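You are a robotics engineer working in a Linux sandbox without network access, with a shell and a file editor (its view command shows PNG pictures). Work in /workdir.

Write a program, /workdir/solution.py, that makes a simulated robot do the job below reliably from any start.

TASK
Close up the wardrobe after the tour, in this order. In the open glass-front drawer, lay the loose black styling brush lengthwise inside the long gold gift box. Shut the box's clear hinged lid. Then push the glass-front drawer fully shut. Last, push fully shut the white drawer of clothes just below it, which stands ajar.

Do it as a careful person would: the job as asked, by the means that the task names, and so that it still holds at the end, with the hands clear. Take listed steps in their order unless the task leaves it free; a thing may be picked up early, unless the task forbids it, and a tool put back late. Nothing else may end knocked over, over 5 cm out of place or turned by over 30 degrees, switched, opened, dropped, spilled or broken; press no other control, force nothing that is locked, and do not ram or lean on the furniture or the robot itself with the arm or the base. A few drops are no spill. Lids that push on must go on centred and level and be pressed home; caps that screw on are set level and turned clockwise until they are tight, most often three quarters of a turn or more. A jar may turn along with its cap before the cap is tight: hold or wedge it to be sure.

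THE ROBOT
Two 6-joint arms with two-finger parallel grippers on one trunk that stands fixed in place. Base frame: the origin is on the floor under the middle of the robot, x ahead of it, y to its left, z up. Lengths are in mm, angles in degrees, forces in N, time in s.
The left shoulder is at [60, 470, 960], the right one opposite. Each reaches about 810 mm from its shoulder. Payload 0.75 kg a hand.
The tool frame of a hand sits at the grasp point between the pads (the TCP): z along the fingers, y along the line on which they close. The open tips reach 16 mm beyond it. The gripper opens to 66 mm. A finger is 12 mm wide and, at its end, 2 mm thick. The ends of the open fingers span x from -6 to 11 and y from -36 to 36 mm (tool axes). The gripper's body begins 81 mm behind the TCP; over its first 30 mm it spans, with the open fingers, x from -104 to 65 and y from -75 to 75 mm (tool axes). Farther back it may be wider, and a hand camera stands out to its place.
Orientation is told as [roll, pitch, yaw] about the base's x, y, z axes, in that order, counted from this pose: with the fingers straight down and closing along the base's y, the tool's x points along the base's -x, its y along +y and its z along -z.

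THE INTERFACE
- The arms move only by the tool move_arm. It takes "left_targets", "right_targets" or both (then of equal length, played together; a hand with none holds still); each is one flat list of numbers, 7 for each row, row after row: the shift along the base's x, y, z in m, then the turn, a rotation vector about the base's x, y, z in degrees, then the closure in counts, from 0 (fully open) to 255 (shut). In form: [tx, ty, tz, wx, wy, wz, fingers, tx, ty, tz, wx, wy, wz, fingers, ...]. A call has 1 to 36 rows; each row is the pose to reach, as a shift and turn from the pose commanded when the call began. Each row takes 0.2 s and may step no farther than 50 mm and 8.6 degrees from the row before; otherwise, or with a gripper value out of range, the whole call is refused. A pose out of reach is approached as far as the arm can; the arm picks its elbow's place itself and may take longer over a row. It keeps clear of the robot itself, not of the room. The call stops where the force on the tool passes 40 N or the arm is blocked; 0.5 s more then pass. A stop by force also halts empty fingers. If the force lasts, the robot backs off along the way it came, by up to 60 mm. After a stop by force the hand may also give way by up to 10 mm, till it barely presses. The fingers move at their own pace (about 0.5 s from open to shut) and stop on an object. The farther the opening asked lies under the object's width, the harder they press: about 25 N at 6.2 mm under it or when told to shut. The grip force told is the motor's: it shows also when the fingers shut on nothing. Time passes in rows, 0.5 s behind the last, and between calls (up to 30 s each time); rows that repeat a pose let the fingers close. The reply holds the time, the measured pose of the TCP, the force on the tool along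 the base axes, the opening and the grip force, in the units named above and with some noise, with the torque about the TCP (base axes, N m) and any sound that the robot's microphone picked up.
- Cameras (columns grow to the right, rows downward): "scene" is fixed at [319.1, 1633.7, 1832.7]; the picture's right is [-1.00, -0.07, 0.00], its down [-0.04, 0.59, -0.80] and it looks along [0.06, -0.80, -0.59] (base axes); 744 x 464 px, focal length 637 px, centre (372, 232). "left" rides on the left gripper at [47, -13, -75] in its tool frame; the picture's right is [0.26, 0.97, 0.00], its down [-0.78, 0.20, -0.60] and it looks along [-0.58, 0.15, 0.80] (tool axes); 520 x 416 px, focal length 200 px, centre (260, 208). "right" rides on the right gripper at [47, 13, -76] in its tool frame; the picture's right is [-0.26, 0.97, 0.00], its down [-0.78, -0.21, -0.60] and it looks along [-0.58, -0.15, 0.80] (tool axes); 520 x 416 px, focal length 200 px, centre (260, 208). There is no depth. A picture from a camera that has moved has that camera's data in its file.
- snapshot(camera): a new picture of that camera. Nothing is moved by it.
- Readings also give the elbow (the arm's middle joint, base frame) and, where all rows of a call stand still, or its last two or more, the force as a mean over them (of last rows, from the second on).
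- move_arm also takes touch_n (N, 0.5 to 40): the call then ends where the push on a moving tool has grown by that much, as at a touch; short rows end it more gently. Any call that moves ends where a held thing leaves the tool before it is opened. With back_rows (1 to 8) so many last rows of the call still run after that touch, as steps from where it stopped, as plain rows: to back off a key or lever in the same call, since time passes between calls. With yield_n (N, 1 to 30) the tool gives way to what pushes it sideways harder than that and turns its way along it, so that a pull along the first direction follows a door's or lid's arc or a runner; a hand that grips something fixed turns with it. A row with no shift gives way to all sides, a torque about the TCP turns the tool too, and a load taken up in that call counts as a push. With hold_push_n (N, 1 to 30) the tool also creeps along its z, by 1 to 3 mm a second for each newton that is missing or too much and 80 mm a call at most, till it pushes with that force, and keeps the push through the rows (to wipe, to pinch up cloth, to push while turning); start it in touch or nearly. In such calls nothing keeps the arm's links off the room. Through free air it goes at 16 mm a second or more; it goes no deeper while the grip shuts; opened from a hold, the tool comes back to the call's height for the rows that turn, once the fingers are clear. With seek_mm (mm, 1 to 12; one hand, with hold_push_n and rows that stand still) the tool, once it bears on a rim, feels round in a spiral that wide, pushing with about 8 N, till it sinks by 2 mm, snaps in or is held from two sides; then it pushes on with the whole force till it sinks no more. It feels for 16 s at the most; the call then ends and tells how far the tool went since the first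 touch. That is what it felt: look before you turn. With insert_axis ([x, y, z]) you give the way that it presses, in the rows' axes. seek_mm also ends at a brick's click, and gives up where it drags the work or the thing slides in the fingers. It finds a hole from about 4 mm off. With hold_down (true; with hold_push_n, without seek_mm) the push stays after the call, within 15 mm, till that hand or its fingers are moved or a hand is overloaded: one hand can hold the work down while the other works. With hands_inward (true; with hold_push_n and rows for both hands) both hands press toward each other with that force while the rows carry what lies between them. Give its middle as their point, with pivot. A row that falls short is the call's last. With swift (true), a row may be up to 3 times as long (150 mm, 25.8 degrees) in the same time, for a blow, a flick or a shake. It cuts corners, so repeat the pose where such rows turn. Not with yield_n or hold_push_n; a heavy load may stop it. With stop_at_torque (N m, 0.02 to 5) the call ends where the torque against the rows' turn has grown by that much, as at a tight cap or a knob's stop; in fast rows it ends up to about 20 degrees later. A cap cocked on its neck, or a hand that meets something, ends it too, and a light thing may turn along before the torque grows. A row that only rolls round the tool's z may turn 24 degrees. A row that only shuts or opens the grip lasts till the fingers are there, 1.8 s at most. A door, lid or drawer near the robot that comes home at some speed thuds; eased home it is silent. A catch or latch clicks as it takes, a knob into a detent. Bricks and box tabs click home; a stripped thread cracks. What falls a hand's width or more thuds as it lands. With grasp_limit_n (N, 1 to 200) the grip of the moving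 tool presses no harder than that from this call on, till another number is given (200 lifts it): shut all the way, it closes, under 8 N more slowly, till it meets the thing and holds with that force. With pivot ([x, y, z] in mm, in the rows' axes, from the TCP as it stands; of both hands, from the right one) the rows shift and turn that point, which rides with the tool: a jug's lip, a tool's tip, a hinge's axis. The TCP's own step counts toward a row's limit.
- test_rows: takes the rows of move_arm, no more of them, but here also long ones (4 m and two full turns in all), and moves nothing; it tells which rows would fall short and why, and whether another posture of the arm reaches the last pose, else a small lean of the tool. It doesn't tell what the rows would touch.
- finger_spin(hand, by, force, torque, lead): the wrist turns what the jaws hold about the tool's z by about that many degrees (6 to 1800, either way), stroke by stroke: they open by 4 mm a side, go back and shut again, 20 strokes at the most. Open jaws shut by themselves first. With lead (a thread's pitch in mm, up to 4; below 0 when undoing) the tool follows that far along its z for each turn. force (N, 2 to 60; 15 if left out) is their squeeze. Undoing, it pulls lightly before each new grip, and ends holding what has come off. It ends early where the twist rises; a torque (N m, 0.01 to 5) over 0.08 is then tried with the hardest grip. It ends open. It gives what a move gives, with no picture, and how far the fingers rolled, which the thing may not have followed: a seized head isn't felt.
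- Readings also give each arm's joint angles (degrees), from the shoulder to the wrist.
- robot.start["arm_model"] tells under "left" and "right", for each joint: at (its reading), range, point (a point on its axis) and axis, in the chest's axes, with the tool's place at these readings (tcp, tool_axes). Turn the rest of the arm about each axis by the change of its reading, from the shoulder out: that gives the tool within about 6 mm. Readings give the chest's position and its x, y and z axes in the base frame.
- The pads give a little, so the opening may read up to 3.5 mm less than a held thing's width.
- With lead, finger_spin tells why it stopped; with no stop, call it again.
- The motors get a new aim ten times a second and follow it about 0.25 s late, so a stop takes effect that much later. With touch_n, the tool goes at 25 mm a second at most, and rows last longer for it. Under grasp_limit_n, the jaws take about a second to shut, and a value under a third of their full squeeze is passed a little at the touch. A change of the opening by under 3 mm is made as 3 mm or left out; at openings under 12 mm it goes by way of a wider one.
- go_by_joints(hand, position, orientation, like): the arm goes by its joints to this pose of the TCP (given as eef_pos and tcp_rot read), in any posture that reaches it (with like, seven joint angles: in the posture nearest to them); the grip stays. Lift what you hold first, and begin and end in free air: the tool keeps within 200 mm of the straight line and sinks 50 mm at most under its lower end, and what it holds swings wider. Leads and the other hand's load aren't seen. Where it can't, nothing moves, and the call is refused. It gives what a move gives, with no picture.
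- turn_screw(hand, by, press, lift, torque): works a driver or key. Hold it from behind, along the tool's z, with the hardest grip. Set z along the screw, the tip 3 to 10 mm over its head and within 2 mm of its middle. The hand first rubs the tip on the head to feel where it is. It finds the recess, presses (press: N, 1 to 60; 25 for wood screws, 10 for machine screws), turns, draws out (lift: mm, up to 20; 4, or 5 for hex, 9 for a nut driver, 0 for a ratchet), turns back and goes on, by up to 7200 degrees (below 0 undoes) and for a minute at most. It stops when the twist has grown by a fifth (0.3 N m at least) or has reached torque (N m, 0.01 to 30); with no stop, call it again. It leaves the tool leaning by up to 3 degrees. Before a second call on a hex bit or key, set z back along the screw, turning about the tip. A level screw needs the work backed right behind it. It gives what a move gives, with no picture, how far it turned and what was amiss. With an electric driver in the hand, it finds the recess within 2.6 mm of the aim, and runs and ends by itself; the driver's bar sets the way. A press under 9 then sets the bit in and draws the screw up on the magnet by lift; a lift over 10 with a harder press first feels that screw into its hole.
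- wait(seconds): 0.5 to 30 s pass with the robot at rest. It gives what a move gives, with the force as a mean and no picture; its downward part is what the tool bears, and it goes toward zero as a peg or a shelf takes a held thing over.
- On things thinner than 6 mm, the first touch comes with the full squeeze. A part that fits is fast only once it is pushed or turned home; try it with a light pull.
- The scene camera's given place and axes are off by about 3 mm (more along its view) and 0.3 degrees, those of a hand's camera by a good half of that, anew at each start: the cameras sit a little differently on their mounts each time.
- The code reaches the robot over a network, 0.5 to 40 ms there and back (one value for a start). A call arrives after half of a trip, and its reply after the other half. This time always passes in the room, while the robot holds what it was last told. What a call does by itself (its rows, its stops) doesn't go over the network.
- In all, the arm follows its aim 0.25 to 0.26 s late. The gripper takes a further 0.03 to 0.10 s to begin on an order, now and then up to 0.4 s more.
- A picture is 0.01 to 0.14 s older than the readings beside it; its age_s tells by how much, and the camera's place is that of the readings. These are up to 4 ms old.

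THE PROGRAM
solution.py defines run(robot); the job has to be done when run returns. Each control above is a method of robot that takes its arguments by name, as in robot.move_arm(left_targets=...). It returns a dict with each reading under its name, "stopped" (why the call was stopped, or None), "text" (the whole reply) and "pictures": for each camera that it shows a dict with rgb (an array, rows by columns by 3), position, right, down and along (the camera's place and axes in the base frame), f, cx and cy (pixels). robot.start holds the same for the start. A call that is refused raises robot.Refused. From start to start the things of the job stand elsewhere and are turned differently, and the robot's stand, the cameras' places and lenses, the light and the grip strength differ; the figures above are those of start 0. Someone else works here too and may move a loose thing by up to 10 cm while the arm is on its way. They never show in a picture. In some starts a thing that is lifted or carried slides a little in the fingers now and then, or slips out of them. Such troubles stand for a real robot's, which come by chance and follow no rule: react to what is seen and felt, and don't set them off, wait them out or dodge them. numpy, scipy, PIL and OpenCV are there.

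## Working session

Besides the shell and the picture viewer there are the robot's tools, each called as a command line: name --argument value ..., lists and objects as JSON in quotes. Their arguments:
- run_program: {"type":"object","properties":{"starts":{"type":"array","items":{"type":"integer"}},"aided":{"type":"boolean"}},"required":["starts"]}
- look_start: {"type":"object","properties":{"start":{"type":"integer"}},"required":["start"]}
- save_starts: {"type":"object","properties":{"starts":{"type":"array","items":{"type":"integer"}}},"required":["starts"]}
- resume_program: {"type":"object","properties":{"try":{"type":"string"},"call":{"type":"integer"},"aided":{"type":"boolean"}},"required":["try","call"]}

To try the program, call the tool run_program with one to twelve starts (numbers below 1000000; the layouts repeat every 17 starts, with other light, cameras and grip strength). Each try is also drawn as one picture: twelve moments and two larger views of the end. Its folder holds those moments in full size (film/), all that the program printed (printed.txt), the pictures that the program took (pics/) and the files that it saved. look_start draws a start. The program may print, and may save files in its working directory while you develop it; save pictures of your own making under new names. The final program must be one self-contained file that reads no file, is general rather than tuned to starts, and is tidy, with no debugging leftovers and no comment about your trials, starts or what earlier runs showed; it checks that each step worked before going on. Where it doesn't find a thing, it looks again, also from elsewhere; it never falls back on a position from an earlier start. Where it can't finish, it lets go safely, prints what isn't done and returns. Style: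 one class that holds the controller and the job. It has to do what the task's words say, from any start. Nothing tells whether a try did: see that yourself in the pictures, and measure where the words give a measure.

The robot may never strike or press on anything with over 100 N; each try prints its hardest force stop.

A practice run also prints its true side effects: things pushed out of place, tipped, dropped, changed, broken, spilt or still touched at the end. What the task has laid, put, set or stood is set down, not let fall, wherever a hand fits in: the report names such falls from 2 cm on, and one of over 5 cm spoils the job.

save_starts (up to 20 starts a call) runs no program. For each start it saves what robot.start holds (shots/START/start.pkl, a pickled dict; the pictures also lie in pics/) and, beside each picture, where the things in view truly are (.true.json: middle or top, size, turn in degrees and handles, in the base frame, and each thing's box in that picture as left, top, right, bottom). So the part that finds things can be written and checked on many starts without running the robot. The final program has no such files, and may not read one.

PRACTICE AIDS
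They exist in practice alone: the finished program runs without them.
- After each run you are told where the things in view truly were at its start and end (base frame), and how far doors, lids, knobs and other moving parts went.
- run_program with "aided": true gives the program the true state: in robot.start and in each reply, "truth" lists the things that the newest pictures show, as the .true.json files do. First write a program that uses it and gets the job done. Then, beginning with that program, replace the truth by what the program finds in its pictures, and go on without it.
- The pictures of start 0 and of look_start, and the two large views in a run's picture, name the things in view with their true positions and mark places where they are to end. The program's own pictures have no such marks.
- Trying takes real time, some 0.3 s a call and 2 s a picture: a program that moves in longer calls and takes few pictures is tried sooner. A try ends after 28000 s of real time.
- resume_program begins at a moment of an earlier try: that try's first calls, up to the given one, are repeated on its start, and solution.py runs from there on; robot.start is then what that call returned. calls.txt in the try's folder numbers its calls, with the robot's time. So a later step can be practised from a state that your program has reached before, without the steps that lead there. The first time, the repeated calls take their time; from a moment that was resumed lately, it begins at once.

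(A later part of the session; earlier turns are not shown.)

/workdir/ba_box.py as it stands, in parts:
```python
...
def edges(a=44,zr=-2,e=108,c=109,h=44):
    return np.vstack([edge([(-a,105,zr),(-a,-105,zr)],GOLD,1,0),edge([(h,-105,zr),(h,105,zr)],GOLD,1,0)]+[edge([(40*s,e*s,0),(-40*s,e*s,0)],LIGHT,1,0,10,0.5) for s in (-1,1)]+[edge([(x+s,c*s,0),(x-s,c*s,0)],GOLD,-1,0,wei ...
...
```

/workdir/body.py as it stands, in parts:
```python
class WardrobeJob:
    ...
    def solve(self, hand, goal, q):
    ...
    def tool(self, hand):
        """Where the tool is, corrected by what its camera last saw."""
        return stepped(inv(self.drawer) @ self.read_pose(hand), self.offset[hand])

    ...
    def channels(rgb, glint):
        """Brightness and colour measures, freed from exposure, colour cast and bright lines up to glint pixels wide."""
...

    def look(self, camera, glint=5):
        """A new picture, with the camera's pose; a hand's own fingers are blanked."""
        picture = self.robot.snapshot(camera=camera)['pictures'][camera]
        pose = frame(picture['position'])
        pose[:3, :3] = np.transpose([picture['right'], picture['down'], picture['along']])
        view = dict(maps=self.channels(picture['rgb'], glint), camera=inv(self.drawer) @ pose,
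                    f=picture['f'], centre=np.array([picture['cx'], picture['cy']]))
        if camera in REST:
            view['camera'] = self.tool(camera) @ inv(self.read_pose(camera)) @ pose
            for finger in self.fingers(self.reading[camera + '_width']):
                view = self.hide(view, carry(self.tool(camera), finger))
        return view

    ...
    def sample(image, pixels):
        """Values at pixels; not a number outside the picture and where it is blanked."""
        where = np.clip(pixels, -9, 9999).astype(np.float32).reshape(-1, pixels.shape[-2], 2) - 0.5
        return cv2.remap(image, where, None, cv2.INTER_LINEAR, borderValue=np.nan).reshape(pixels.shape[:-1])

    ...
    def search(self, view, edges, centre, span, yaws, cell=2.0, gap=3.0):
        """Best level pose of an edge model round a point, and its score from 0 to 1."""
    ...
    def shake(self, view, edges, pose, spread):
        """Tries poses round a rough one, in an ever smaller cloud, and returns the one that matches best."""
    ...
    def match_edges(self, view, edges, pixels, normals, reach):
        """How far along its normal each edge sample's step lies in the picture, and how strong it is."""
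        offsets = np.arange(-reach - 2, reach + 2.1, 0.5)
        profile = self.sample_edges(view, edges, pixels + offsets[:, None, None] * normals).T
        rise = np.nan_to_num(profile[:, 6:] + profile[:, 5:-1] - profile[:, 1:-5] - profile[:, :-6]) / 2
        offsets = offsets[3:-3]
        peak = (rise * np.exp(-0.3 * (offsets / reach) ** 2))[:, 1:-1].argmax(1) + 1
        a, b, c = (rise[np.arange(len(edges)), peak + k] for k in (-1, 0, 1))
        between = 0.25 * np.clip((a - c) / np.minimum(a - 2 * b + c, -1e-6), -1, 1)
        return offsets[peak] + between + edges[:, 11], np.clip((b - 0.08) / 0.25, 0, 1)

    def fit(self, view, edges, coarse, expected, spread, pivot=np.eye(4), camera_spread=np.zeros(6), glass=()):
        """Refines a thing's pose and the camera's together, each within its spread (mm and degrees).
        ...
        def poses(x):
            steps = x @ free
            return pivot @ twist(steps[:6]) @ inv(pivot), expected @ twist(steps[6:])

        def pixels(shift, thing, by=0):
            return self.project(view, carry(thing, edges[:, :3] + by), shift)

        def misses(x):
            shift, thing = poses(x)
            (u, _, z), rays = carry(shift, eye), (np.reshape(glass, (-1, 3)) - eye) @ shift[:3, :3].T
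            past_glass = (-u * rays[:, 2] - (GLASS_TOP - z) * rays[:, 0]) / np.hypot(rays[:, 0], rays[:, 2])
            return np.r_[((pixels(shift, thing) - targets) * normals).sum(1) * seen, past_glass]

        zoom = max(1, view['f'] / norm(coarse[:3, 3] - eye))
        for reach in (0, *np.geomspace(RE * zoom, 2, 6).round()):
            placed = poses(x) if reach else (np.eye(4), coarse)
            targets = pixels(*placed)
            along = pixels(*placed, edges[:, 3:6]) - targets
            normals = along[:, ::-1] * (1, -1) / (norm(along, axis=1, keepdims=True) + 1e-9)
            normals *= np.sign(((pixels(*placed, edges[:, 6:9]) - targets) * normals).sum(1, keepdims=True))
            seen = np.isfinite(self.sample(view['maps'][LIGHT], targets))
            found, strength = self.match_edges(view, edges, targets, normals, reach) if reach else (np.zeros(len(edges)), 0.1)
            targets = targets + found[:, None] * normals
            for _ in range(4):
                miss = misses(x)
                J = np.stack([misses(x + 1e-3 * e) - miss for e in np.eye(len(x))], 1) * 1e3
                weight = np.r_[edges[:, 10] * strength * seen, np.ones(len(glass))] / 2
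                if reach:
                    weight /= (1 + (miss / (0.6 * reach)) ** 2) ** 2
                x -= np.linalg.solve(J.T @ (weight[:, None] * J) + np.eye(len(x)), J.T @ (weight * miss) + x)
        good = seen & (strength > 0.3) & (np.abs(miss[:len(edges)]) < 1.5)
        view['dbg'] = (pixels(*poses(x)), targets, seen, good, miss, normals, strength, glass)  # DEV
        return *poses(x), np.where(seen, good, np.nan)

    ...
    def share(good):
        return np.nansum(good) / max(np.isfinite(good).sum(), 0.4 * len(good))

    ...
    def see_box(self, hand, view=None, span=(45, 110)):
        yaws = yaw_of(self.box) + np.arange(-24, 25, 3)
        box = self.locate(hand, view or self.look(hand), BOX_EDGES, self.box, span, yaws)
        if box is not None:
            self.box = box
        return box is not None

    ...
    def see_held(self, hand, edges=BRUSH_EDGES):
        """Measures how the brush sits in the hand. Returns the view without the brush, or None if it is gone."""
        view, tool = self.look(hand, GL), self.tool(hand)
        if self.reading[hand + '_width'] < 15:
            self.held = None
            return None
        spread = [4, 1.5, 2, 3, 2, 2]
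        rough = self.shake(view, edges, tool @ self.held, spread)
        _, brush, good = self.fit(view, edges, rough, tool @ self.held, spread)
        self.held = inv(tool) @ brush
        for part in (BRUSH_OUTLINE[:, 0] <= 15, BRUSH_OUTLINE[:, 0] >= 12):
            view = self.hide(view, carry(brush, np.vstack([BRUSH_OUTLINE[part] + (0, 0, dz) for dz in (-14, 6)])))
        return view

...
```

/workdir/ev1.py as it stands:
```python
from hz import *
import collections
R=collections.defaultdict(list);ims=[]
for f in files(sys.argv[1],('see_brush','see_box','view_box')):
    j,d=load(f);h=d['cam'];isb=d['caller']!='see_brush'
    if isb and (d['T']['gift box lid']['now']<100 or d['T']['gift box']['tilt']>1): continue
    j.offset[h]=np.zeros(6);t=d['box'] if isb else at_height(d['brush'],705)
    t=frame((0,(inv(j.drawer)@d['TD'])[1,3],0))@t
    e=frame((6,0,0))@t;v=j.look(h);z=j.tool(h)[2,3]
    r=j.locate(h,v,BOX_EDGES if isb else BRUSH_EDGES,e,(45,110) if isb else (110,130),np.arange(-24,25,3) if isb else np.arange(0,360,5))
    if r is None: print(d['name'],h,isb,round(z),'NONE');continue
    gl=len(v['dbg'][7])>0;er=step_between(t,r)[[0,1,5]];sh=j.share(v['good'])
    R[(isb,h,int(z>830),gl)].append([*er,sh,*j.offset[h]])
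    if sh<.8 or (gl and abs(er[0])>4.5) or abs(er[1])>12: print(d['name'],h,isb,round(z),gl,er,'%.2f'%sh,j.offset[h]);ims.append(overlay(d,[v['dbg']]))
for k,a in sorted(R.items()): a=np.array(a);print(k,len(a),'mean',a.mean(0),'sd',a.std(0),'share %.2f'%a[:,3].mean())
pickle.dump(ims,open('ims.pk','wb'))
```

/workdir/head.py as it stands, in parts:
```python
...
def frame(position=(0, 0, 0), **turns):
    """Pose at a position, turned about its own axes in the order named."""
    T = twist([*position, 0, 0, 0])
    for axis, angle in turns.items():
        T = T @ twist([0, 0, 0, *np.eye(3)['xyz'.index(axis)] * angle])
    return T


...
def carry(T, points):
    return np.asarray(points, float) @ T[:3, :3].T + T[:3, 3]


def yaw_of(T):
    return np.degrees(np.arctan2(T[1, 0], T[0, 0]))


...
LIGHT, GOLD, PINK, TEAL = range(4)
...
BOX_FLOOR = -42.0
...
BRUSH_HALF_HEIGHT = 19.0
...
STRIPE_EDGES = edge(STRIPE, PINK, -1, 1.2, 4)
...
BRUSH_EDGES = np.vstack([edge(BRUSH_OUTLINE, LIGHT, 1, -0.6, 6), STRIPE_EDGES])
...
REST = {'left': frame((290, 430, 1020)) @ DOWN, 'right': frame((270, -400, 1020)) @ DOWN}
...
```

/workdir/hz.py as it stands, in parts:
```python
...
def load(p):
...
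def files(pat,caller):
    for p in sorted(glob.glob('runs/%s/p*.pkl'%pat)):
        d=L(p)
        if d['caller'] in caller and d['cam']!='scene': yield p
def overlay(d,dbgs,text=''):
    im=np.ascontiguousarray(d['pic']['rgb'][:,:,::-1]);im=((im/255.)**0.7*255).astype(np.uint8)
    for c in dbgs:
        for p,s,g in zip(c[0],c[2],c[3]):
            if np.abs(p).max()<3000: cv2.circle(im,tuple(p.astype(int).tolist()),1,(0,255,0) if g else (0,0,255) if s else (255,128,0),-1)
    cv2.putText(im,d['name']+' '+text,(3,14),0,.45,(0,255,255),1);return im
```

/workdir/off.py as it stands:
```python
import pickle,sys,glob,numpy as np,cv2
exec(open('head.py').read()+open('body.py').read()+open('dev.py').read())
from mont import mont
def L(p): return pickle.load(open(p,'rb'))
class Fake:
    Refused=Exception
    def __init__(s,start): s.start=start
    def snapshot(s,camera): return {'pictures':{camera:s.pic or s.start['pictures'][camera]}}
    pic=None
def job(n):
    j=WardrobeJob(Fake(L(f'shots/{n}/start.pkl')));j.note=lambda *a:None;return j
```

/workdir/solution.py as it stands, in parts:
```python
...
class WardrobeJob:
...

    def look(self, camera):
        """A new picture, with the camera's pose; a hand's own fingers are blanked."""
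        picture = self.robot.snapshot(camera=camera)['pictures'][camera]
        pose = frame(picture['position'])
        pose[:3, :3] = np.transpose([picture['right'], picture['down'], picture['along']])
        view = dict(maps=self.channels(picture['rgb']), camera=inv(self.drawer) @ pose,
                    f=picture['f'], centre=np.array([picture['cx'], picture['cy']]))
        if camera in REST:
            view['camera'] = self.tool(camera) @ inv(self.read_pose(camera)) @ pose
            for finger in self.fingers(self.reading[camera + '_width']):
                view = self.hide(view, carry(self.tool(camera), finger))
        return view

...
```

```bash
cd /workdir && python - <<'E'
s=open('body.py').read()
s=s.replace("RE * zoom","8 * zoom").replace("self.look(hand, GL)","self.look(hand)").replace("def look(self, camera, glint=5):","def look(self, camera):").replace("self.channels(picture['rgb'], glint)","self.channels(picture['rgb'], 9 if camera in REST else 3)")
open('body.py','w').write(s)
E
(OMP_NUM_THREADS=1 python ev1.py '0[01][019]_*' | cut -c1-190 >o1.txt & OMP_NUM_THREADS=1 python ev2.py '0[01][19]_*' | cut -c1-150 > o2.txt; wait; cat o1.txt; cut -d' ' -f1,2,4 o2.txt | paste - <(sed 's/.*box/box/' o2.txt))
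```

```text
009_0_004 left True 784 False [ 5.6 -0.1  0. ] 0.76 [12.4 -2.5  1.5 -1.4 -2.4 -0. ]
009_0_007 left True 785 False [ 5.7 -0.1  0.1] 0.77 [12.1 -2.2  1.7 -1.5 -2.5 -0.6]
009_5_004 right True 785 False [ 5.9 -0.2 -0. ] 0.78 [ 8.   1.   0.3 -0.7 -2.5  0.2]
009_5_009 left False 890 True [1.  1.8 2.9] 0.73 [ 0.  -0.1  1.   0.5  0.1 -2.1]
011_0_016 left False 894 True [-8.3  3.6  4.6] 0.81 [ 4.2  1.7  1.4  0.8 -0.3  1.2]
011_0_026 left False 893 True [-6.9  0.1  3.2] 0.76 [ 5.2  0.7  2.1  0.3 -0.9  1. ]
011_1_004 right True 788 False [ 5.9 -0.  -0.1] 0.69 [ 4.8 -7.9 -2.4 -3.2 -1.3  1.3]
011_2_002 right True 899 True [5.5 1.  0.3] 0.98 [ 0.8  0.1 11.7 -0.   0.7 -1. ]
011_2_004 right True 781 False [5.9 0.1 0.3] 0.76 [ 6.4 -5.8  2.4 -1.  -1.6 -3.2]
011_2_009 left False 716 False [6.  0.3 0.2] 0.72 [ 8.2 -2.5 -1.1  0.5 -3.2 -2.6]
011_2_013 left False 714 False [ 5.8 -0.1  0.1] 0.70 [ 7.4 -1.9 -1.6 -1.7 -1.8 -1.9]
011_3_004 right True 780 False [6.1 0.  0.3] 0.76 [-0.5  1.2  3.9  0.9 -0.3 -3.3]
011_3_011 left False 709 False [ 5.8  0.2 -0.1] 0.75 [ 1.5 -2.5  1.2 -0.1  1.3  1.2]
011_3_018 left False 709 False [5.4 0.3 0.1] 0.71 [ 1.6 -0.1  2.2  2.5  4.2  1. ]
011_3_027 left False 888 True [ 2.7 -0.6 -2. ] 0.79 [-3.1  4.4  0.   1.7  1.9  2.5]
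011_3_048 left True 854 True [ 3.5 -1.9 -1.9] 0.78 [ 0.5  3.8 -3.8  1.1  0.6  0.8]
011_9_004 right True 786 False [ 6.  -0.1  0.1] 0.74 [ 4.9  1.4 -0.4  0.2 -1.7 -1.8]
011_9_012 left False 711 False [ 6.2 -0.  -0. ] 0.74 [-0.1  2.1  1.4  0.6 -1.1 -0.1]
011_9_022 left False 710 False [5.5 0.3 0.2] 0.67 [-0.8  1.4  1.4  2.8  3.3 -0.7]
011_9_032 right True 786 False [ 6.  -0.1  0.1] 0.66 [ 4.6  1.5 -0.5  0.2 -1.5 -1.3]
011_9_066 left True 788 False [ 6.1  0.  -0. ] 0.74 [ 1.  -1.3  1.3 -0.3 -1.  -0.2]
(False, 'left', 0, False) 49 mean [ 5.7  0.   0.   0.9  6.6  0.8  0.2  0.6 -0.7 -0.2] sd [0.3 0.2 0.2 0.1 5.2 3.  1.9 1.1 1.9 1.4] share 0.89
(False, 'left', 1, False) 12 mean [ 5.7  0.  -0.   1.   5.5  0.5  0.5  0.6 -0.5  0.1] sd [0.2 0.1 0.1 0.  4.  2.5 2.3 1.  1.4 1.2] share 0.98
(False, 'left', 1, True) 40 mean [-0.9  0.5  0.2  0.9  0.5  1.5  1.3  0.8 -0.3 -0.1] sd [2.2 1.4 1.3 0.1 3.9 1.9 1.7 1.  1.3 1.1] share 0.94
(True, 'left', 0, False) 9 mean [ 5.7  0.   0.1  0.8  7.8 -1.3 -0.2 -0.4 -1.4  0. ] sd [0.2 0.1 0.1 0.1 5.5 2.2 2.3 1.  1.5 1. ] share 0.83
(True, 'left', 1, False) 3 mean [ 5.8 -0.1  0.   0.9  8.8 -3.   1.1 -1.7 -2.2 -0.5] sd [0.  0.  0.  0.  0.3 0.3 0.2 0.1 0.1 0.2] share 0.90
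(True, 'left', 1, True) 16 mean [ 1.1 -0.9 -0.4  0.9  3.6 -2.5  1.4 -1.4 -1.1 -0.7] sd [1.9 1.5 0.8 0.  3.8 2.5 2.5 1.1 0.8 0.8] share 0.91
(True, 'right', 0, False) 9 mean [ 5.8 -0.   0.1  0.8  5.6 -1.1  0.7 -0.6 -1.3 -0.8] sd [0.2 0.1 0.1 0.1 2.6 3.2 1.9 1.1 0.8 1.7] share 0.80
(True, 'right', 1, False) 11 mean [ 5.8  0.2  0.   0.9  3.5 -3.   3.  -0.1 -0.3 -0.5] sd [0.1 0.1 0.1 0.1 2.6 2.9 4.6 0.9 0.8 1.3] share 0.89
(True, 'right', 1, True) 29 mean [ 1.5 -0.2  0.1  1.  -0.3 -0.8  3.7 -0.7 -0.  -0.9] sd [1.6 1.  0.5 0.  2.6 3.1 3.5 0.8 0.7 1.1] share 0.96
009_0_014 z838 1.00	box 0.83 ends 4 err [-0.2 -1.6  2.2  0.2] [3.1 5.8] t 8
009_0_015 z841 1.00	box 0.76 ends 3 err [-1.7 -3.9 -1.2  0.6] [6.9 4.6] t 10
009_0_016 z790 1.00	box 0.66 ends 0 err [ 0.1 -7.7  5.  -2.9] [8.4 7.4] t 9
009_0_017 z763 1.00	009_0_017 z763 sh 1.00 [ 0.7  0.7  7.  -1.8  6.7  2.3] NOBOX
009_4_011 z837 0.94	box 0.66 ends 2 err [-1.6 -1.4 -2.9 -0.5] [ 0.2 -0.1] t 3
009_4_012 z842 0.97	box 0.59 ends 2 err [-1.5  0.4 -0.2 -0.1] [1.  1.1] t 1
009_4_013 z787 1.00	box 0.91 ends 7 err [-1.7 -0.7  1.4  0.4] [0.4 0.3] t 2
009_4_014 z744 1.00	box 0.93 ends 5 err [ 2.  -1.3  0.4 -0. ] [0.4 0.1] t 2
009_5_026 z838 1.00	009_5_026 z838 sh 1.00 [-1.4 -0.5 -0.2 -0.6 -0.3  0.2] NOBOX
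009_5_027 z842 1.00	009_5_027 z842 sh 1.00 [ 0.2 -0.3  0.1 -0.7 -0.1  0. ] NOBOX
009_5_028 z786 1.00	box 0.90 ends 4 err [-0.7 -0.9 -0.8 -0.2] [8.9 2.2] t 11
009_5_029 z743 1.00	box 0.94 ends 4 err [-0.5 -2.7 -2.2 -0.4] [9.7 1.8] t 12
011_0_013 z797 1.00	box 0.87 ends 1 err [ 0.3 -4.   2.2  0.6] [3.4 4.5] t 6
011_0_023 z795 1.00	box 0.76 ends 1 err [ 0.6 -2.7  1.7  0.8] [3.9 1.3] t 5
011_0_033 z794 1.00	box 0.83 ends 2 err [-0.  -1.6  1.1  0.8] [4.1 2.3] t 5
011_0_034 z772 1.00	box 0.76 ends 1 err [ 1.4  0.7 -2.2  0.9] [3.9 3. ] t 6
011_0_035 z744 1.00	box 0.83 ends 7 err [ 0.1  0.5 -2.2  0.3] [3.4 2.8] t 5
011_1_013 z794 1.00	box 0.80 ends 0 err [2.8 5.2 1.3 0.9] [3.7 3.8] t 7
011_1_014 z772 1.00	box 0.87 ends 3 err [ 2.4 -0.5 -3.3  0.8] [4.5 3.9] t 7
011_1_015 z742 1.00	box 0.69 ends 5 err [-1.3  6.  -6.1  0.1] [2.7 4.2] t 7
011_14_027 z794 0.97	box 0.97 ends 4 err [-0.5 -1.7  0.8  0.5] [2.7 0.5] t 4
011_14_028 z774 0.97	box 0.90 ends 2 err [ 0.9  1.4 -0.7  0.1] [3.8 1.9] t 4
011_14_029 z743 1.00	box 0.76 ends 7 err [ 0.4 -0.2 -1.4 -0.1] [4.6 1.5] t 5
011_2_024 z793 1.00	box 0.83 ends 2 err [ 0.3  0.4 -1.1  0.3] [1.1 3.2] t 8
011_2_025 z773 1.00	box 0.94 ends 3 err [ 0.9  1.9 -2.   0.4] [1.4 1.1] t 8
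011_2_026 z743 0.97	box 0.90 ends 7 err [-0.9  2.8 -3.8  0.9] [0.3 4.9] t 8
011_3_022 z793 1.00	box 0.88 ends 5 err [ 1.1 -1.1  2.2 -1.2] [  2.2 -14.9] t 15
011_3_023 z771 1.00	box 0.77 ends 5 err [-0.2 -5.5  2.4 -0.8] [ -1.  -17.7] t 15
011_3_024 z742 1.00	box 0.59 ends 1 err [ 0.5 -3.7  1.7 -0.1] [ -1.8 -16.4] t 15
011_3_034 z792 1.00	box 0.76 ends 2 err [-0.2 -1.7 -0.1  0.2] [ 0.3 -3.2] t 3
011_3_044 z794 1.00	box 0.76 ends 3 err [-0.2 -1.9  0.8 -0.7] [-0.1  5.5] t 6
011_3_045 z772 1.00	box 0.80 ends 3 err [-1.3 -1.8  3.5 -0. ] [3.  3.9] t 5
011_3_046 z741 1.00	box 0.83 ends 7 err [-3.2 -0.1  0.1  0.1] [3.9 2.9] t 5
011_9_016 z791 1.00	box 0.83 ends 4 err [-0.4  3.3  2.7  0.1] [-2.3 -5.4] t 6
011_9_026 z794 1.00	box 0.87 ends 5 err [2.4 0.4 2.3 0. ] [ -0.7 -12.7] t 13
011_9_027 z774 1.00	box 0.81 ends 5 err [-0.7  0.5 -3.9  0.5] [  0.2 -10.7] t 12
011_9_028 z745 1.00	box 0.69 ends 3 err [ 0.2 12.9 -2.1 -0.8] [ 2.8 -9.5] t 11
011_9_041 z793 1.00	box 0.69 ends 1 err [1.9 0.7 0.7 0.3] [4.  1.4] t 4
011_9_042 z775 1.00	box 0.69 ends 1 err [ 1.8  2.7 -5.3  0.3] [3.8 1.8] t 4
011_9_052 z793 1.00	box 0.69 ends 1 err [2.5 0.7 1.6 0.3] [4.7 5.7] t 7
011_9_053 z772 1.00	box 0.77 ends 4 err [ 2.4  1.3 -4.2  0.4] [4.2 5.1] t 7
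011_9_063 z795 0.97	box 0.83 ends 4 err [ 3.2 -0.4  1.7  0.4] [ 3.2 11.3] t 13
011_9_064 z776 0.97	box 0.84 ends 4 err [ 1.8  1.6 -3.6 -0.7] [ 3.7 11.9] t 13
011_9_065 z745 0.97	box 0.83 ends 7 err [ 2.7 -1.2 -4.1 -0.2] [ 3.9 13.1] t 13
[ 0.4 -0.4	[ 0.4 -0.1 -0.4  0.1] [1.5 3.3 2.6 0.7]
```

```bash
cd /workdir && python - <<'E'
s=open('body.py').read()
def rep(a,b):
    global s
    assert a in s,a
    s=s.replace(a,b)
rep("""        offsets = np.arange(-reach - 2, reach + 2.1, 0.5)
""","""        offsets = np.arange(-np.ceil(reach.max()) - 2, np.ceil(reach.max()) + 2.1, 0.5)
""")
rep("""        peak = (rise * np.exp(-0.3 * (offsets / reach) ** 2))[:, 1:-1].argmax(1) + 1
""","""        away = np.abs(offsets / reach[:, None])
        peak = np.where(away <= 1, rise * np.exp(-0.3 * away ** 2), -np.inf)[:, 1:-1].argmax(1) + 1
""")
a=s.index("        zoom = max(1, view['f']");b=s.index("        good = seen & (strength")
s=s[:a]+'''        zoom = np.where(edges[:, 9] == PINK, 1.5 * max(1, view['f'] / norm(coarse[:3, 3] - eye)), 1)
        for stage, reach in enumerate([None, *np.geomspace(6 * zoom, 2, 6)]):
            placed = poses(x) if stage else (np.eye(4), coarse)
            targets = pixels(*placed)
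            along = pixels(*placed, edges[:, 3:6]) - targets
            normals = along[:, ::-1] * (1, -1) / (norm(along, axis=1, keepdims=True) + 1e-9)
            normals *= np.sign(((pixels(*placed, edges[:, 6:9]) - targets) * normals).sum(1, keepdims=True))
            seen = np.isfinite(self.sample(view['maps'][LIGHT], targets))
            found, strength = self.match_edges(view, edges, targets, normals, reach) if stage else (np.zeros(len(edges)), 0.1)
            targets = targets + found[:, None] * normals
            for _ in range(4):
                miss = misses(x)
                J = np.stack([misses(x + 1e-3 * e) - miss for e in np.eye(len(x))], 1) * 1e3
                weight = np.r_[edges[:, 10] * strength * seen, np.ones(len(glass))] / 2
                if stage:
                    weight /= (1 + (miss / (0.6 * np.r_[reach, np.full(len(glass), 4)])) ** 2) ** 2
                x -= np.linalg.solve(J.T @ (weight[:, None] * J) + np.eye(len(x)), J.T @ (weight * miss) + x)
'''+s[b:]
rep("9 if camera in REST else 3","7 if camera in REST else 3")
open('body.py','w').write(s)
E
(OMP_NUM_THREADS=1 python ev1.py '0[01][019]_*' | cut -c1-190 >o1.txt & OMP_NUM_THREADS=1 python ev2.py '011_*' | cut -c1-150 > o2.txt; wait; cat o1.txt; cut -d' ' -f1,2,4 o2.txt | paste - <(sed 's/.*box/box/' o2.txt))
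```

```text
009_0_004 left True 784 False [ 5.6 -0.1  0. ] 0.79 [12.5 -2.5  1.5 -1.4 -2.4 -0. ]
009_0_007 left True 785 False [ 5.7 -0.1  0.1] 0.77 [12.1 -2.2  1.6 -1.5 -2.5 -0.6]
011_0_004 left True 784 False [ 5.6 -0.1 -0. ] 0.79 [12.5 -2.1  1.6 -1.5 -2.4 -0. ]
011_1_004 right True 788 False [ 5.9  0.1 -0.1] 0.72 [ 4.8 -8.8 -2.  -3.2 -1.2  1.4]
011_2_002 right True 899 True [5.5 1.  0.3] 0.98 [ 0.8  0.1 11.7 -0.   0.7 -1. ]
011_2_004 right True 781 False [5.9 0.3 0.2] 0.79 [ 6.1 -6.8  3.1 -0.6 -1.5 -2.9]
011_2_009 left False 716 False [6.  0.3 0.2] 0.73 [ 8.2 -2.4 -0.8  0.7 -3.1 -2.6]
011_2_013 left False 714 False [ 5.8 -0.1  0.1] 0.73 [ 7.5 -1.8 -1.6 -1.6 -1.8 -2. ]
011_3_004 right True 780 False [ 6.  -0.   0.3] 0.79 [-0.3  2.4  4.3  1.   0.3 -3.2]
011_3_011 left False 709 False [ 5.8  0.2 -0.1] 0.75 [ 1.4 -2.5  1.3 -0.   1.3  1.2]
011_3_018 left False 709 False [5.5 0.2 0. ] 0.71 [ 1.3 -0.3  1.5  1.6  3.9  1.4]
011_3_048 left True 854 True [ 2.8 -1.8 -1.6] 0.78 [-0.2  3.8 -3.7  1.1  0.7  1. ]
011_9_004 right True 786 False [ 6.  -0.1  0.1] 0.74 [ 5.   1.8 -0.4  0.1 -1.7 -1.8]
011_9_012 left False 711 False [ 6.2 -0.  -0. ] 0.73 [-0.1  2.1  1.4  0.6 -1.2 -0.1]
011_9_022 left False 710 False [6.1 0.1 0. ] 0.68 [ 0.1  0.7 -0.5  1.2 -1.  -0.5]
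011_9_032 right True 786 False [ 6.  -0.   0.1] 0.69 [ 4.5  0.8 -0.1  0.4 -1.4 -1.2]
011_9_048 left False 708 False [6.  0.2 0.1] 0.79 [ 0.9  0.9  1.6  1.6 -0.7 -1.1]
011_9_066 left True 788 False [ 6.1  0.  -0. ] 0.74 [ 1.  -1.3  1.3 -0.3 -1.  -0.2]
(False, 'left', 0, False) 49 mean [ 5.7  0.   0.   0.9  6.6  0.8  0.1  0.5 -0.8 -0.2] sd [0.3 0.2 0.2 0.1 5.2 3.  1.9 1.1 1.8 1.4] share 0.90
(False, 'left', 1, False) 12 mean [ 5.7  0.  -0.   1.   5.5  0.5  0.4  0.5 -0.5  0.1] sd [0.2 0.1 0.1 0.  4.  2.4 2.3 1.  1.4 1.2] share 0.98
(False, 'left', 1, True) 40 mean [-1.2  0.2 -0.2  1.   0.2  1.4  1.2  0.7 -0.4 -0.3] sd [1.5 1.6 0.6 0.  4.  2.  1.7 1.1 1.3 1.1] share 0.96
(True, 'left', 0, False) 9 mean [ 5.7  0.   0.1  0.8  7.8 -1.3 -0.2 -0.4 -1.4  0. ] sd [0.2 0.1 0.1 0.1 5.5 2.2 2.3 1.  1.5 1. ] share 0.84
(True, 'left', 1, False) 3 mean [ 5.8 -0.1  0.   0.9  8.8 -3.   1.1 -1.7 -2.2 -0.5] sd [0.  0.  0.  0.  0.3 0.3 0.2 0.1 0.1 0.2] share 0.89
(True, 'left', 1, True) 16 mean [ 0.6 -0.9 -0.3  0.9  3.3 -2.4  1.4 -1.3 -1.  -0.5] sd [2.  1.5 0.6 0.  4.2 2.5 2.5 1.1 0.8 0.8] share 0.92
(True, 'right', 0, False) 9 mean [ 5.8 -0.   0.1  0.8  5.6 -0.9  0.8 -0.5 -1.2 -0.7] sd [0.2 0.1 0.1 0.1 2.5 3.8 1.9 1.1 0.9 1.5] share 0.81
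(True, 'right', 1, False) 11 mean [ 5.8  0.2  0.   0.9  3.5 -3.   3.  -0.1 -0.3 -0.5] sd [0.1 0.1 0.1 0.1 2.7 2.9 4.6 0.9 0.8 1.3] share 0.89
(True, 'right', 1, True) 29 mean [ 1.4 -0.2  0.2  1.  -0.3 -0.8  3.7 -0.7  0.  -0.9] sd [1.5 1.  0.5 0.  2.6 3.1 3.5 0.8 0.7 1.1] share 0.97
011_0_013 z797 1.00	box 0.83 ends 1 err [ 0.2 -4.   2.2  0.6] [3.3 4.4] t 6
011_0_023 z795 1.00	box 0.80 ends 1 err [ 0.6 -2.8  1.6  0.8] [3.9 1.3] t 5
011_0_033 z794 1.00	box 0.83 ends 2 err [-0.  -1.6  1.2  0.8] [4.2 2.3] t 5
011_0_034 z772 1.00	box 0.80 ends 2 err [ 1.4  0.7 -2.2  0.9] [4. 3.] t 6
011_0_035 z744 1.00	box 0.83 ends 7 err [ 0.1  0.5 -2.1  0.3] [3.5 2.8] t 5
011_1_013 z794 1.00	box 0.83 ends 0 err [2.8 4.9 1.2 1. ] [3.9 3.8] t 7
011_1_014 z772 1.00	box 0.87 ends 3 err [ 2.4 -0.5 -3.2  0.8] [4.5 3.8] t 7
011_1_015 z742 1.00	box 0.83 ends 7 err [ 1.1  3.  -2.3  0.5] [3.5 4.7] t 7
011_14_027 z794 0.97	box 0.94 ends 3 err [-0.1 -1.3 -1.5  0.6] [1.  1.3] t 4
011_14_028 z774 1.00	box 0.90 ends 2 err [ 1.1  1.9 -2.8  0. ] [2.2 2.8] t 4
011_14_029 z743 1.00	box 0.76 ends 7 err [ 0.6  0.1 -3.4 -0.1] [3.1 2.2] t 5
011_2_024 z793 1.00	box 0.89 ends 3 err [ 0.7 -0.5 -2.8 -0.1] [1.8 2.8] t 8
011_2_025 z773 1.00	box 0.94 ends 3 err [ 0.8  1.8 -1.9  0.4] [1.4 0.9] t 8
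011_2_026 z743 1.00	box 0.90 ends 7 err [-0.9  2.8 -3.8  0.9] [0.4 4.7] t 8
011_3_022 z793 1.00	box 0.91 ends 5 err [ 0.6 -1.2  2.3 -1.2] [  2.3 -15.5] t 15
011_3_023 z771 1.00	box 0.82 ends 6 err [ 1.8 -5.4  4.  -1.4] [  0.3 -15.7] t 15
011_3_024 z742 1.00	box 0.66 ends 1 err [ 1.8 -4.9  3.4 -1.1] [ -0.7 -16.8] t 15
011_3_034 z792 1.00	box 0.76 ends 2 err [-0.2 -1.7 -0.1  0.1] [ 0.4 -3.2] t 3
011_3_044 z794 1.00	box 0.76 ends 3 err [-0.1 -1.9  0.8 -0.6] [-0.1  5.8] t 6
011_3_045 z772 1.00	box 0.76 ends 2 err [-1.2 -1.8  3.6 -0. ] [3. 4.] t 5
011_3_046 z741 1.00	box 0.83 ends 7 err [-0.4 -4.6  4.2  0.1] [4.1 3.1] t 5
011_9_016 z791 1.00	box 0.80 ends 4 err [-0.4  3.3  2.7  0.1] [-2.3 -5.4] t 6
011_9_026 z794 1.00	box 0.87 ends 5 err [2.3 0.6 2.3 0.1] [ -0.7 -12.5] t 13
011_9_027 z774 1.00	box 0.78 ends 5 err [-0.7  0.4 -3.9  0.5] [  0.2 -10.5] t 12
011_9_028 z745 1.00	box 0.66 ends 0 err [-1.2  3.5 -3.5  0.4] [  1.  -11.3] t 11
011_9_041 z793 1.00	box 0.69 ends 1 err [1.9 0.7 0.6 0.3] [4.  1.4] t 4
011_9_042 z775 1.00	box 0.59 ends 0 err [ 1.  10.1 -2.6  1.4] [1.6 1.4] t 4
011_9_052 z793 1.00	box 0.69 ends 1 err [2.6 1.8 1.8 0.3] [4.5 5.6] t 7
011_9_053 z772 1.00	box 0.77 ends 4 err [ 2.5  1.3 -4.2  0.4] [4.2 5. ] t 7
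011_9_063 z795 0.97	box 0.80 ends 3 err [ 3.3 -0.2  2.   0.5] [ 3.2 11.3] t 13
011_9_064 z776 0.94	box 0.87 ends 4 err [ 1.9  1.5 -3.5 -0.6] [ 3.7 12.1] t 13
011_9_065 z745 0.97	box 0.83 ends 7 err [ 2.7 -1.2 -4.  -0.2] [ 4.  13.1] t 13
[ 0.9 0.2	[ 0.9  0.2 -0.4  0.2] [1.2 3.  2.7 0.6]
```

```bash
cd /workdir && cat > ev4.py <<'E'
from hz import *
ims=[]
for f in files(sys.argv[1],('see_box','view_box','see_seated')):
    j,d=load(f);h=d['cam']
    if h!='left' or j.tool(h)[2,3]<830 or d['T']['gift box lid']['now']<100: continue
    j.offset[h]=np.zeros(6);j.box=inv(j.drawer)@d['TD']@d['box'];v=j.look(h)
    if not j.see_box(h,v): print(d['name'],'NOBOX');continue
    seat=j.box@frame((0,0,BOX_FLOOR+BRUSH_HALF_HEIGHT))
    rough,sc=j.search(v,BRUSH_EDGES,seat[:3,3],(20,30),yaw_of(j.box)+np.r_[75:106:5,255:286:5])
    out=[]
    for E in (BRUSH_EDGES,STRIPE_EDGES):
        sp=[4,4,6,3,4,3]
        _,b,good=j.fit(v,E,j.shake(v,E,rough,sp),rough,sp);out.append(v['dbg'])
        rel=inv(j.box)@b;tr=inv(d['box'])@d['brush']
        print(d['name'],'sc %.2f sh %.2f'%(sc,j.share(good)),'stripe %.2f'%j.share(good[-len(STRIPE_EDGES):]),rel[:3,3],'true',tr[:3,3],'ends',carry(rel,[(-99,0,6),(99,0,6)]).ravel())
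    ims.append(overlay(d,out[:1]))
pickle.dump(ims,open('ims.pk','wb'))
E
python ev4.py '0[01][019]_*' | cut -c1-170
```

```text
009_0_002 sc 0.15 sh 0.14 stripe 0.00 [-11.9  24.4 -24.6] true [ 29.5 374.  -43. ] ends [-26.3 122.4 -20.5   2.4 -73.4 -16.7]
009_0_002 sc 0.15 sh 0.12 stripe 0.12 [-20.7  24.4 -23.2] true [ 29.5 374.  -43. ] ends [-45.5 120.3 -17.2   3.9 -71.5 -17.1]
009_0_003 sc 0.16 sh 0.10 stripe 0.21 [ 25.4  25.6 -26.7] true [ 29.5 374.  -43. ] ends [ 46.1 -71.  -17.8   4.7 122.5 -23.6]
009_0_003 sc 0.16 sh 0.12 stripe 0.12 [ 21.3  26.8 -23.2] true [ 29.5 374.  -43. ] ends [ 47.3 -68.7 -17.3  -4.7 122.3 -17.2]
009_0_005 sc 0.13 sh 0.12 stripe 0.00 [-12.7  27.4 -25.5] true [  0.9 374.1 -43. ] ends [-26.3 -70.5 -17.5   0.9 125.6 -21.5]
009_0_005 sc 0.13 sh 0.00 stripe 0.00 [-15.1  29.5 -22.7] true [  0.9 374.1 -43. ] ends [-33.2 -67.8 -16.6   2.9 126.8 -16.7]
009_0_006 sc 0.14 sh 0.12 stripe 0.00 [ 19.4  21.2 -25.4] true [  0.9 374.1 -43. ] ends [ 28.7 119.9 -21.1  10.  -77.2 -17.7]
009_0_006 sc 0.14 sh 0.00 stripe 0.00 [ 24.8  22.3 -19.5] true [  0.9 374.1 -43. ] ends [ 38.9 120.1 -10.8  10.8 -75.8 -16.2]
009_0_008 sc 0.14 sh 0.25 stripe 0.00 [-28.   25.8 -23.7] true [-15.6 372.9 -43. ] ends [ -8.  122.8 -20.5 -48.1 -71.  -14.9]
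009_0_008 sc 0.14 sh 0.00 stripe 0.00 [-21.1  27.2 -23. ] true [-15.6 372.9 -43. ] ends [ -3.8 124.7 -17.  -38.3 -70.3 -16.9]
009_0_018 sc 0.20 sh 0.42 stripe 0.00 [ 24.5 -20.6 -23.9] true [  6.1  -7.8 -15. ] ends [  21.1   78.5  -19.5   27.8 -119.4  -16.4]
009_0_018 sc 0.20 sh 0.00 stripe 0.00 [ 23.8 -22.6 -23. ] true [  6.1  -7.8 -15. ] ends [  15.2   76.1  -17.    32.4 -121.2  -17. ]
009_0_019 sc 0.32 sh 0.78 stripe 1.00 [  6.  -10.5 -14.6] true [  6.1  -7.8 -15. ] ends [  -2.1   87.9   -5.1   14.  -109.4  -12.1]
009_0_019 sc 0.32 sh 1.00 stripe 1.00 [  6.9  -9.5 -17.9] true [  6.1  -7.8 -15. ] ends [  -2.6   88.6   -6.9   16.5 -108.2  -16.9]
009_4_015 sc 0.41 sh 0.76 stripe 0.94 [  6.4  -4.1 -22.1] true [  6.3  -3.6 -23. ] ends [   2.7 -103.1  -16.    10.1   94.8  -16.1]
009_4_015 sc 0.41 sh 0.94 stripe 0.94 [  5.8  -4.3 -23.3] true [  6.3  -3.6 -23. ] ends [   2.7 -103.1  -15.7    9.    94.7  -18.8]
009_5_030 sc 0.55 sh 0.73 stripe 1.00 [  1.5  -1.6 -28.8] true [ -1.  -3. -23.] ends [   2.6   97.   -17.5   -0.1 -100.7  -28. ]
009_5_030 sc 0.55 sh 1.00 stripe 1.00 [  0.5  -2.4 -24.7] true [ -1.  -3. -23.] ends [   3.    96.5  -18.2   -2.1 -101.4  -19.1]
011_0_002 sc 0.14 sh 0.12 stripe 0.00 [-13.   22.9 -24.5] true [ 29.5 374.  -43. ] ends [-25.8 121.1 -20.   -0.2 -75.2 -17. ]
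011_0_002 sc 0.14 sh 0.12 stripe 0.12 [-21.4  23.4 -22.5] true [ 29.5 374.  -43. ] ends [-44.8 119.5 -16.2   1.9 -72.9 -16.7]
011_0_003 sc 0.14 sh 0.12 stripe 0.00 [ 18.7  24.3 -24.8] true [ 29.5 374.  -43. ] ends [ 43.3 120.3 -21.9  -5.9 -71.4 -15.7]
011_0_003 sc 0.14 sh 0.03 stripe 0.03 [ 19.9  26.6 -20.9] true [ 29.5 374.  -43. ] ends [ 47.5 121.6 -13.5  -7.6 -68.6 -16.3]
011_0_005 sc 0.14 sh 0.18 stripe 0.21 [ 20.8  27.2 -21.2] true [ -5.7 374.9 -43. ] ends [ 45.7 -68.6 -15.   -4.2 123.  -15.4]
011_0_005 sc 0.14 sh 0.18 stripe 0.18 [ 20.3  31.5 -23.5] true [ -5.7 374.9 -43. ] ends [ 45.  -64.3 -17.3  -4.4 127.4 -17.8]
011_0_015 sc 0.15 sh 0.14 stripe 0.00 [-11.1  24.6 -24.3] true [ 12.5 362.5 -43. ] ends [-25.1 122.6 -19.1   3.  -73.4 -17.5]
011_0_015 sc 0.15 sh 0.12 stripe 0.12 [-20.   23.4 -24.3] true [ 12.5 362.5 -43. ] ends [-45.9 119.  -19.    5.5 -72.2 -17.5]
011_0_025 sc 0.15 sh 0.14 stripe 0.00 [-10.6  22.7 -24.1] true [ 12.3 364.5 -43. ] ends [-24.8 120.7 -18.2   3.7 -75.2 -18. ]
011_0_025 sc 0.15 sh 0.00 stripe 0.00 [-11.8  23.6 -23.4] true [ 12.3 364.5 -43. ] ends [-28.5 121.2 -17.5   4.9 -74.  -17.2]
011_0_037 sc 0.35 sh 0.61 stripe 1.00 [  4.4   2.5 -26.8] true [  1.9   1.1 -23. ] ends [ -0.6 101.3 -19.3   9.1 -96.4 -22.3]
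011_0_037 sc 0.35 sh 1.00 stripe 1.00 [  3.6   1.9 -24.4] true [  1.9   1.1 -23. ] ends [  0.3 100.9 -18.4   6.6 -97.  -18.4]
011_0_038 sc 0.34 sh 0.74 stripe 1.00 [  4.1   0.9 -19.5] true [  1.9   1.1 -23. ] ends [ -0.2  99.9 -16.1   7.8 -97.9 -11. ]
011_0_038 sc 0.34 sh 1.00 stripe 1.00 [  3.1   1.6 -20.6] true [  1.9   1.1 -23. ] ends [ -0.3 100.5 -13.8   6.4 -97.4 -15.4]
011_1_017 sc 0.42 sh 0.74 stripe 0.91 [  2.3  -1.4 -19.9] true [  2.8  -1.4 -23. ] ends [  8.8  97.5 -20.5  -3.9 -99.6  -7.4]
011_1_017 sc 0.42 sh 1.00 stripe 1.00 [  3.6  -0.9 -24. ] true [  2.8  -1.4 -23. ] ends [  7.9  98.2 -21.5  -0.7 -99.5 -14.4]
011_14_031 sc 0.32 sh 0.66 stripe 0.91 [  0.5   0.9 -20.6] true [  0.   1. -23.] ends [  7.9  99.7 -17.5  -7.1 -97.6 -11.7]
011_14_031 sc 0.32 sh 1.00 stripe 1.00 [  1.8   1.3 -24.5] true [  0.   1. -23.] ends [  6.2 100.4 -21.3  -2.8 -97.4 -15.8]
011_2_028 sc 0.35 sh 0.74 stripe 0.91 [  3.   -4.9 -21.7] true [  3.7  -2.5 -23. ] ends [   9.2   94.1  -21.7   -2.8 -103.2   -9.8]
011_2_028 sc 0.35 sh 1.00 stripe 1.00 [  4.6  -4.4 -26.4] true [  3.7  -2.5 -23. ] ends [   8.8   94.6  -22.9    0.2 -103.2  -18. ]
011_3_048 sc 0.52 sh 0.81 stripe 1.00 [  2.9  -5.1 -20.2] true [  2.8  -5.1 -23. ] ends [   5.2   94.   -18.2    0.6 -103.8  -10.3]
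011_3_048 sc 0.52 sh 1.00 stripe 1.00 [  4.6  -5.  -23.7] true [  2.8  -5.1 -23. ] ends [   3.3   94.1  -20.9    5.7 -103.7  -14.5]
011_9_067 sc 0.47 sh 0.76 stripe 0.94 [  4.1  -1.5 -22.5] true [  5.3   1.2 -23. ] ends [   9.5   97.5  -21.5   -1.  -100.   -11.5]
011_9_067 sc 0.47 sh 1.00 stripe 1.00 [  5.6  -1.3 -26.4] true [  5.3   1.2 -23. ] ends [  8.8  97.8 -26.4   2.4 -99.7 -14.5]
```

save_starts --starts '[102,103,104,105,106,107,108,109,110,111,112,113,114,115,116,117,118,119,120,121]'

```text
shots/102: start.pkl, pics/000_scene.true.json, pics/000_right.true.json, pics/000_left.true.json
shots/103: start.pkl, pics/000_scene.true.json, pics/000_right.true.json, pics/000_left.true.json
shots/104: start.pkl, pics/000_scene.true.json, pics/000_right.true.json, pics/000_left.true.json
shots/105: start.pkl, pics/000_scene.true.json, pics/000_right.true.json, pics/000_left.true.json
shots/106: start.pkl, pics/000_scene.true.json, pics/000_right.true.json, pics/000_left.true.json
shots/107: start.pkl, pics/000_scene.true.json, pics/000_right.true.json, pics/000_left.true.json
shots/108: start.pkl, pics/000_scene.true.json, pics/000_right.true.json, pics/000_left.true.json
shots/109: start.pkl, pics/000_scene.true.json, pics/000_right.true.json, pics/000_left.true.json
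shots/110: start.pkl, pics/000_scene.true.json, pics/000_right.true.json, pics/000_left.true.json
shots/111: start.pkl, pics/000_scene.true.json, pics/000_right.true.json, pics/000_left.true.json
shots/112: start.pkl, pics/000_scene.true.json, pics/000_right.true.json, pics/000_left.true.json
shots/113: start.pkl, pics/000_scene.true.json, pics/000_right.true.json, pics/000_left.true.json
shots/114: start.pkl, pics/000_scene.true.json, pics/000_right.true.json, pics/000_left.true.json
shots/115: start.pkl, pics/000_scene.true.json, pics/000_right.true.json, pics/000_left.true.json
shots/116: start.pkl, pics/000_scene.true.json, pics/000_right.true.json, pics/000_left.true.json
shots/117: start.pkl, pics/000_scene.true.json, pics/000_right.true.json, pics/000_left.true.json
shots/118: start.pkl, pics/000_scene.true.json, pics/000_right.true.json, pics/000_left.true.json
shots/119: start.pkl, pics/000_scene.true.json, pics/000_right.true.json, pics/000_left.true.json
shots/120: start.pkl, pics/000_scene.true.json, pics/000_right.true.json, pics/000_left.true.json
shots/121: start.pkl, pics/000_scene.true.json, pics/000_right.true.json, pics/000_left.true.json
```

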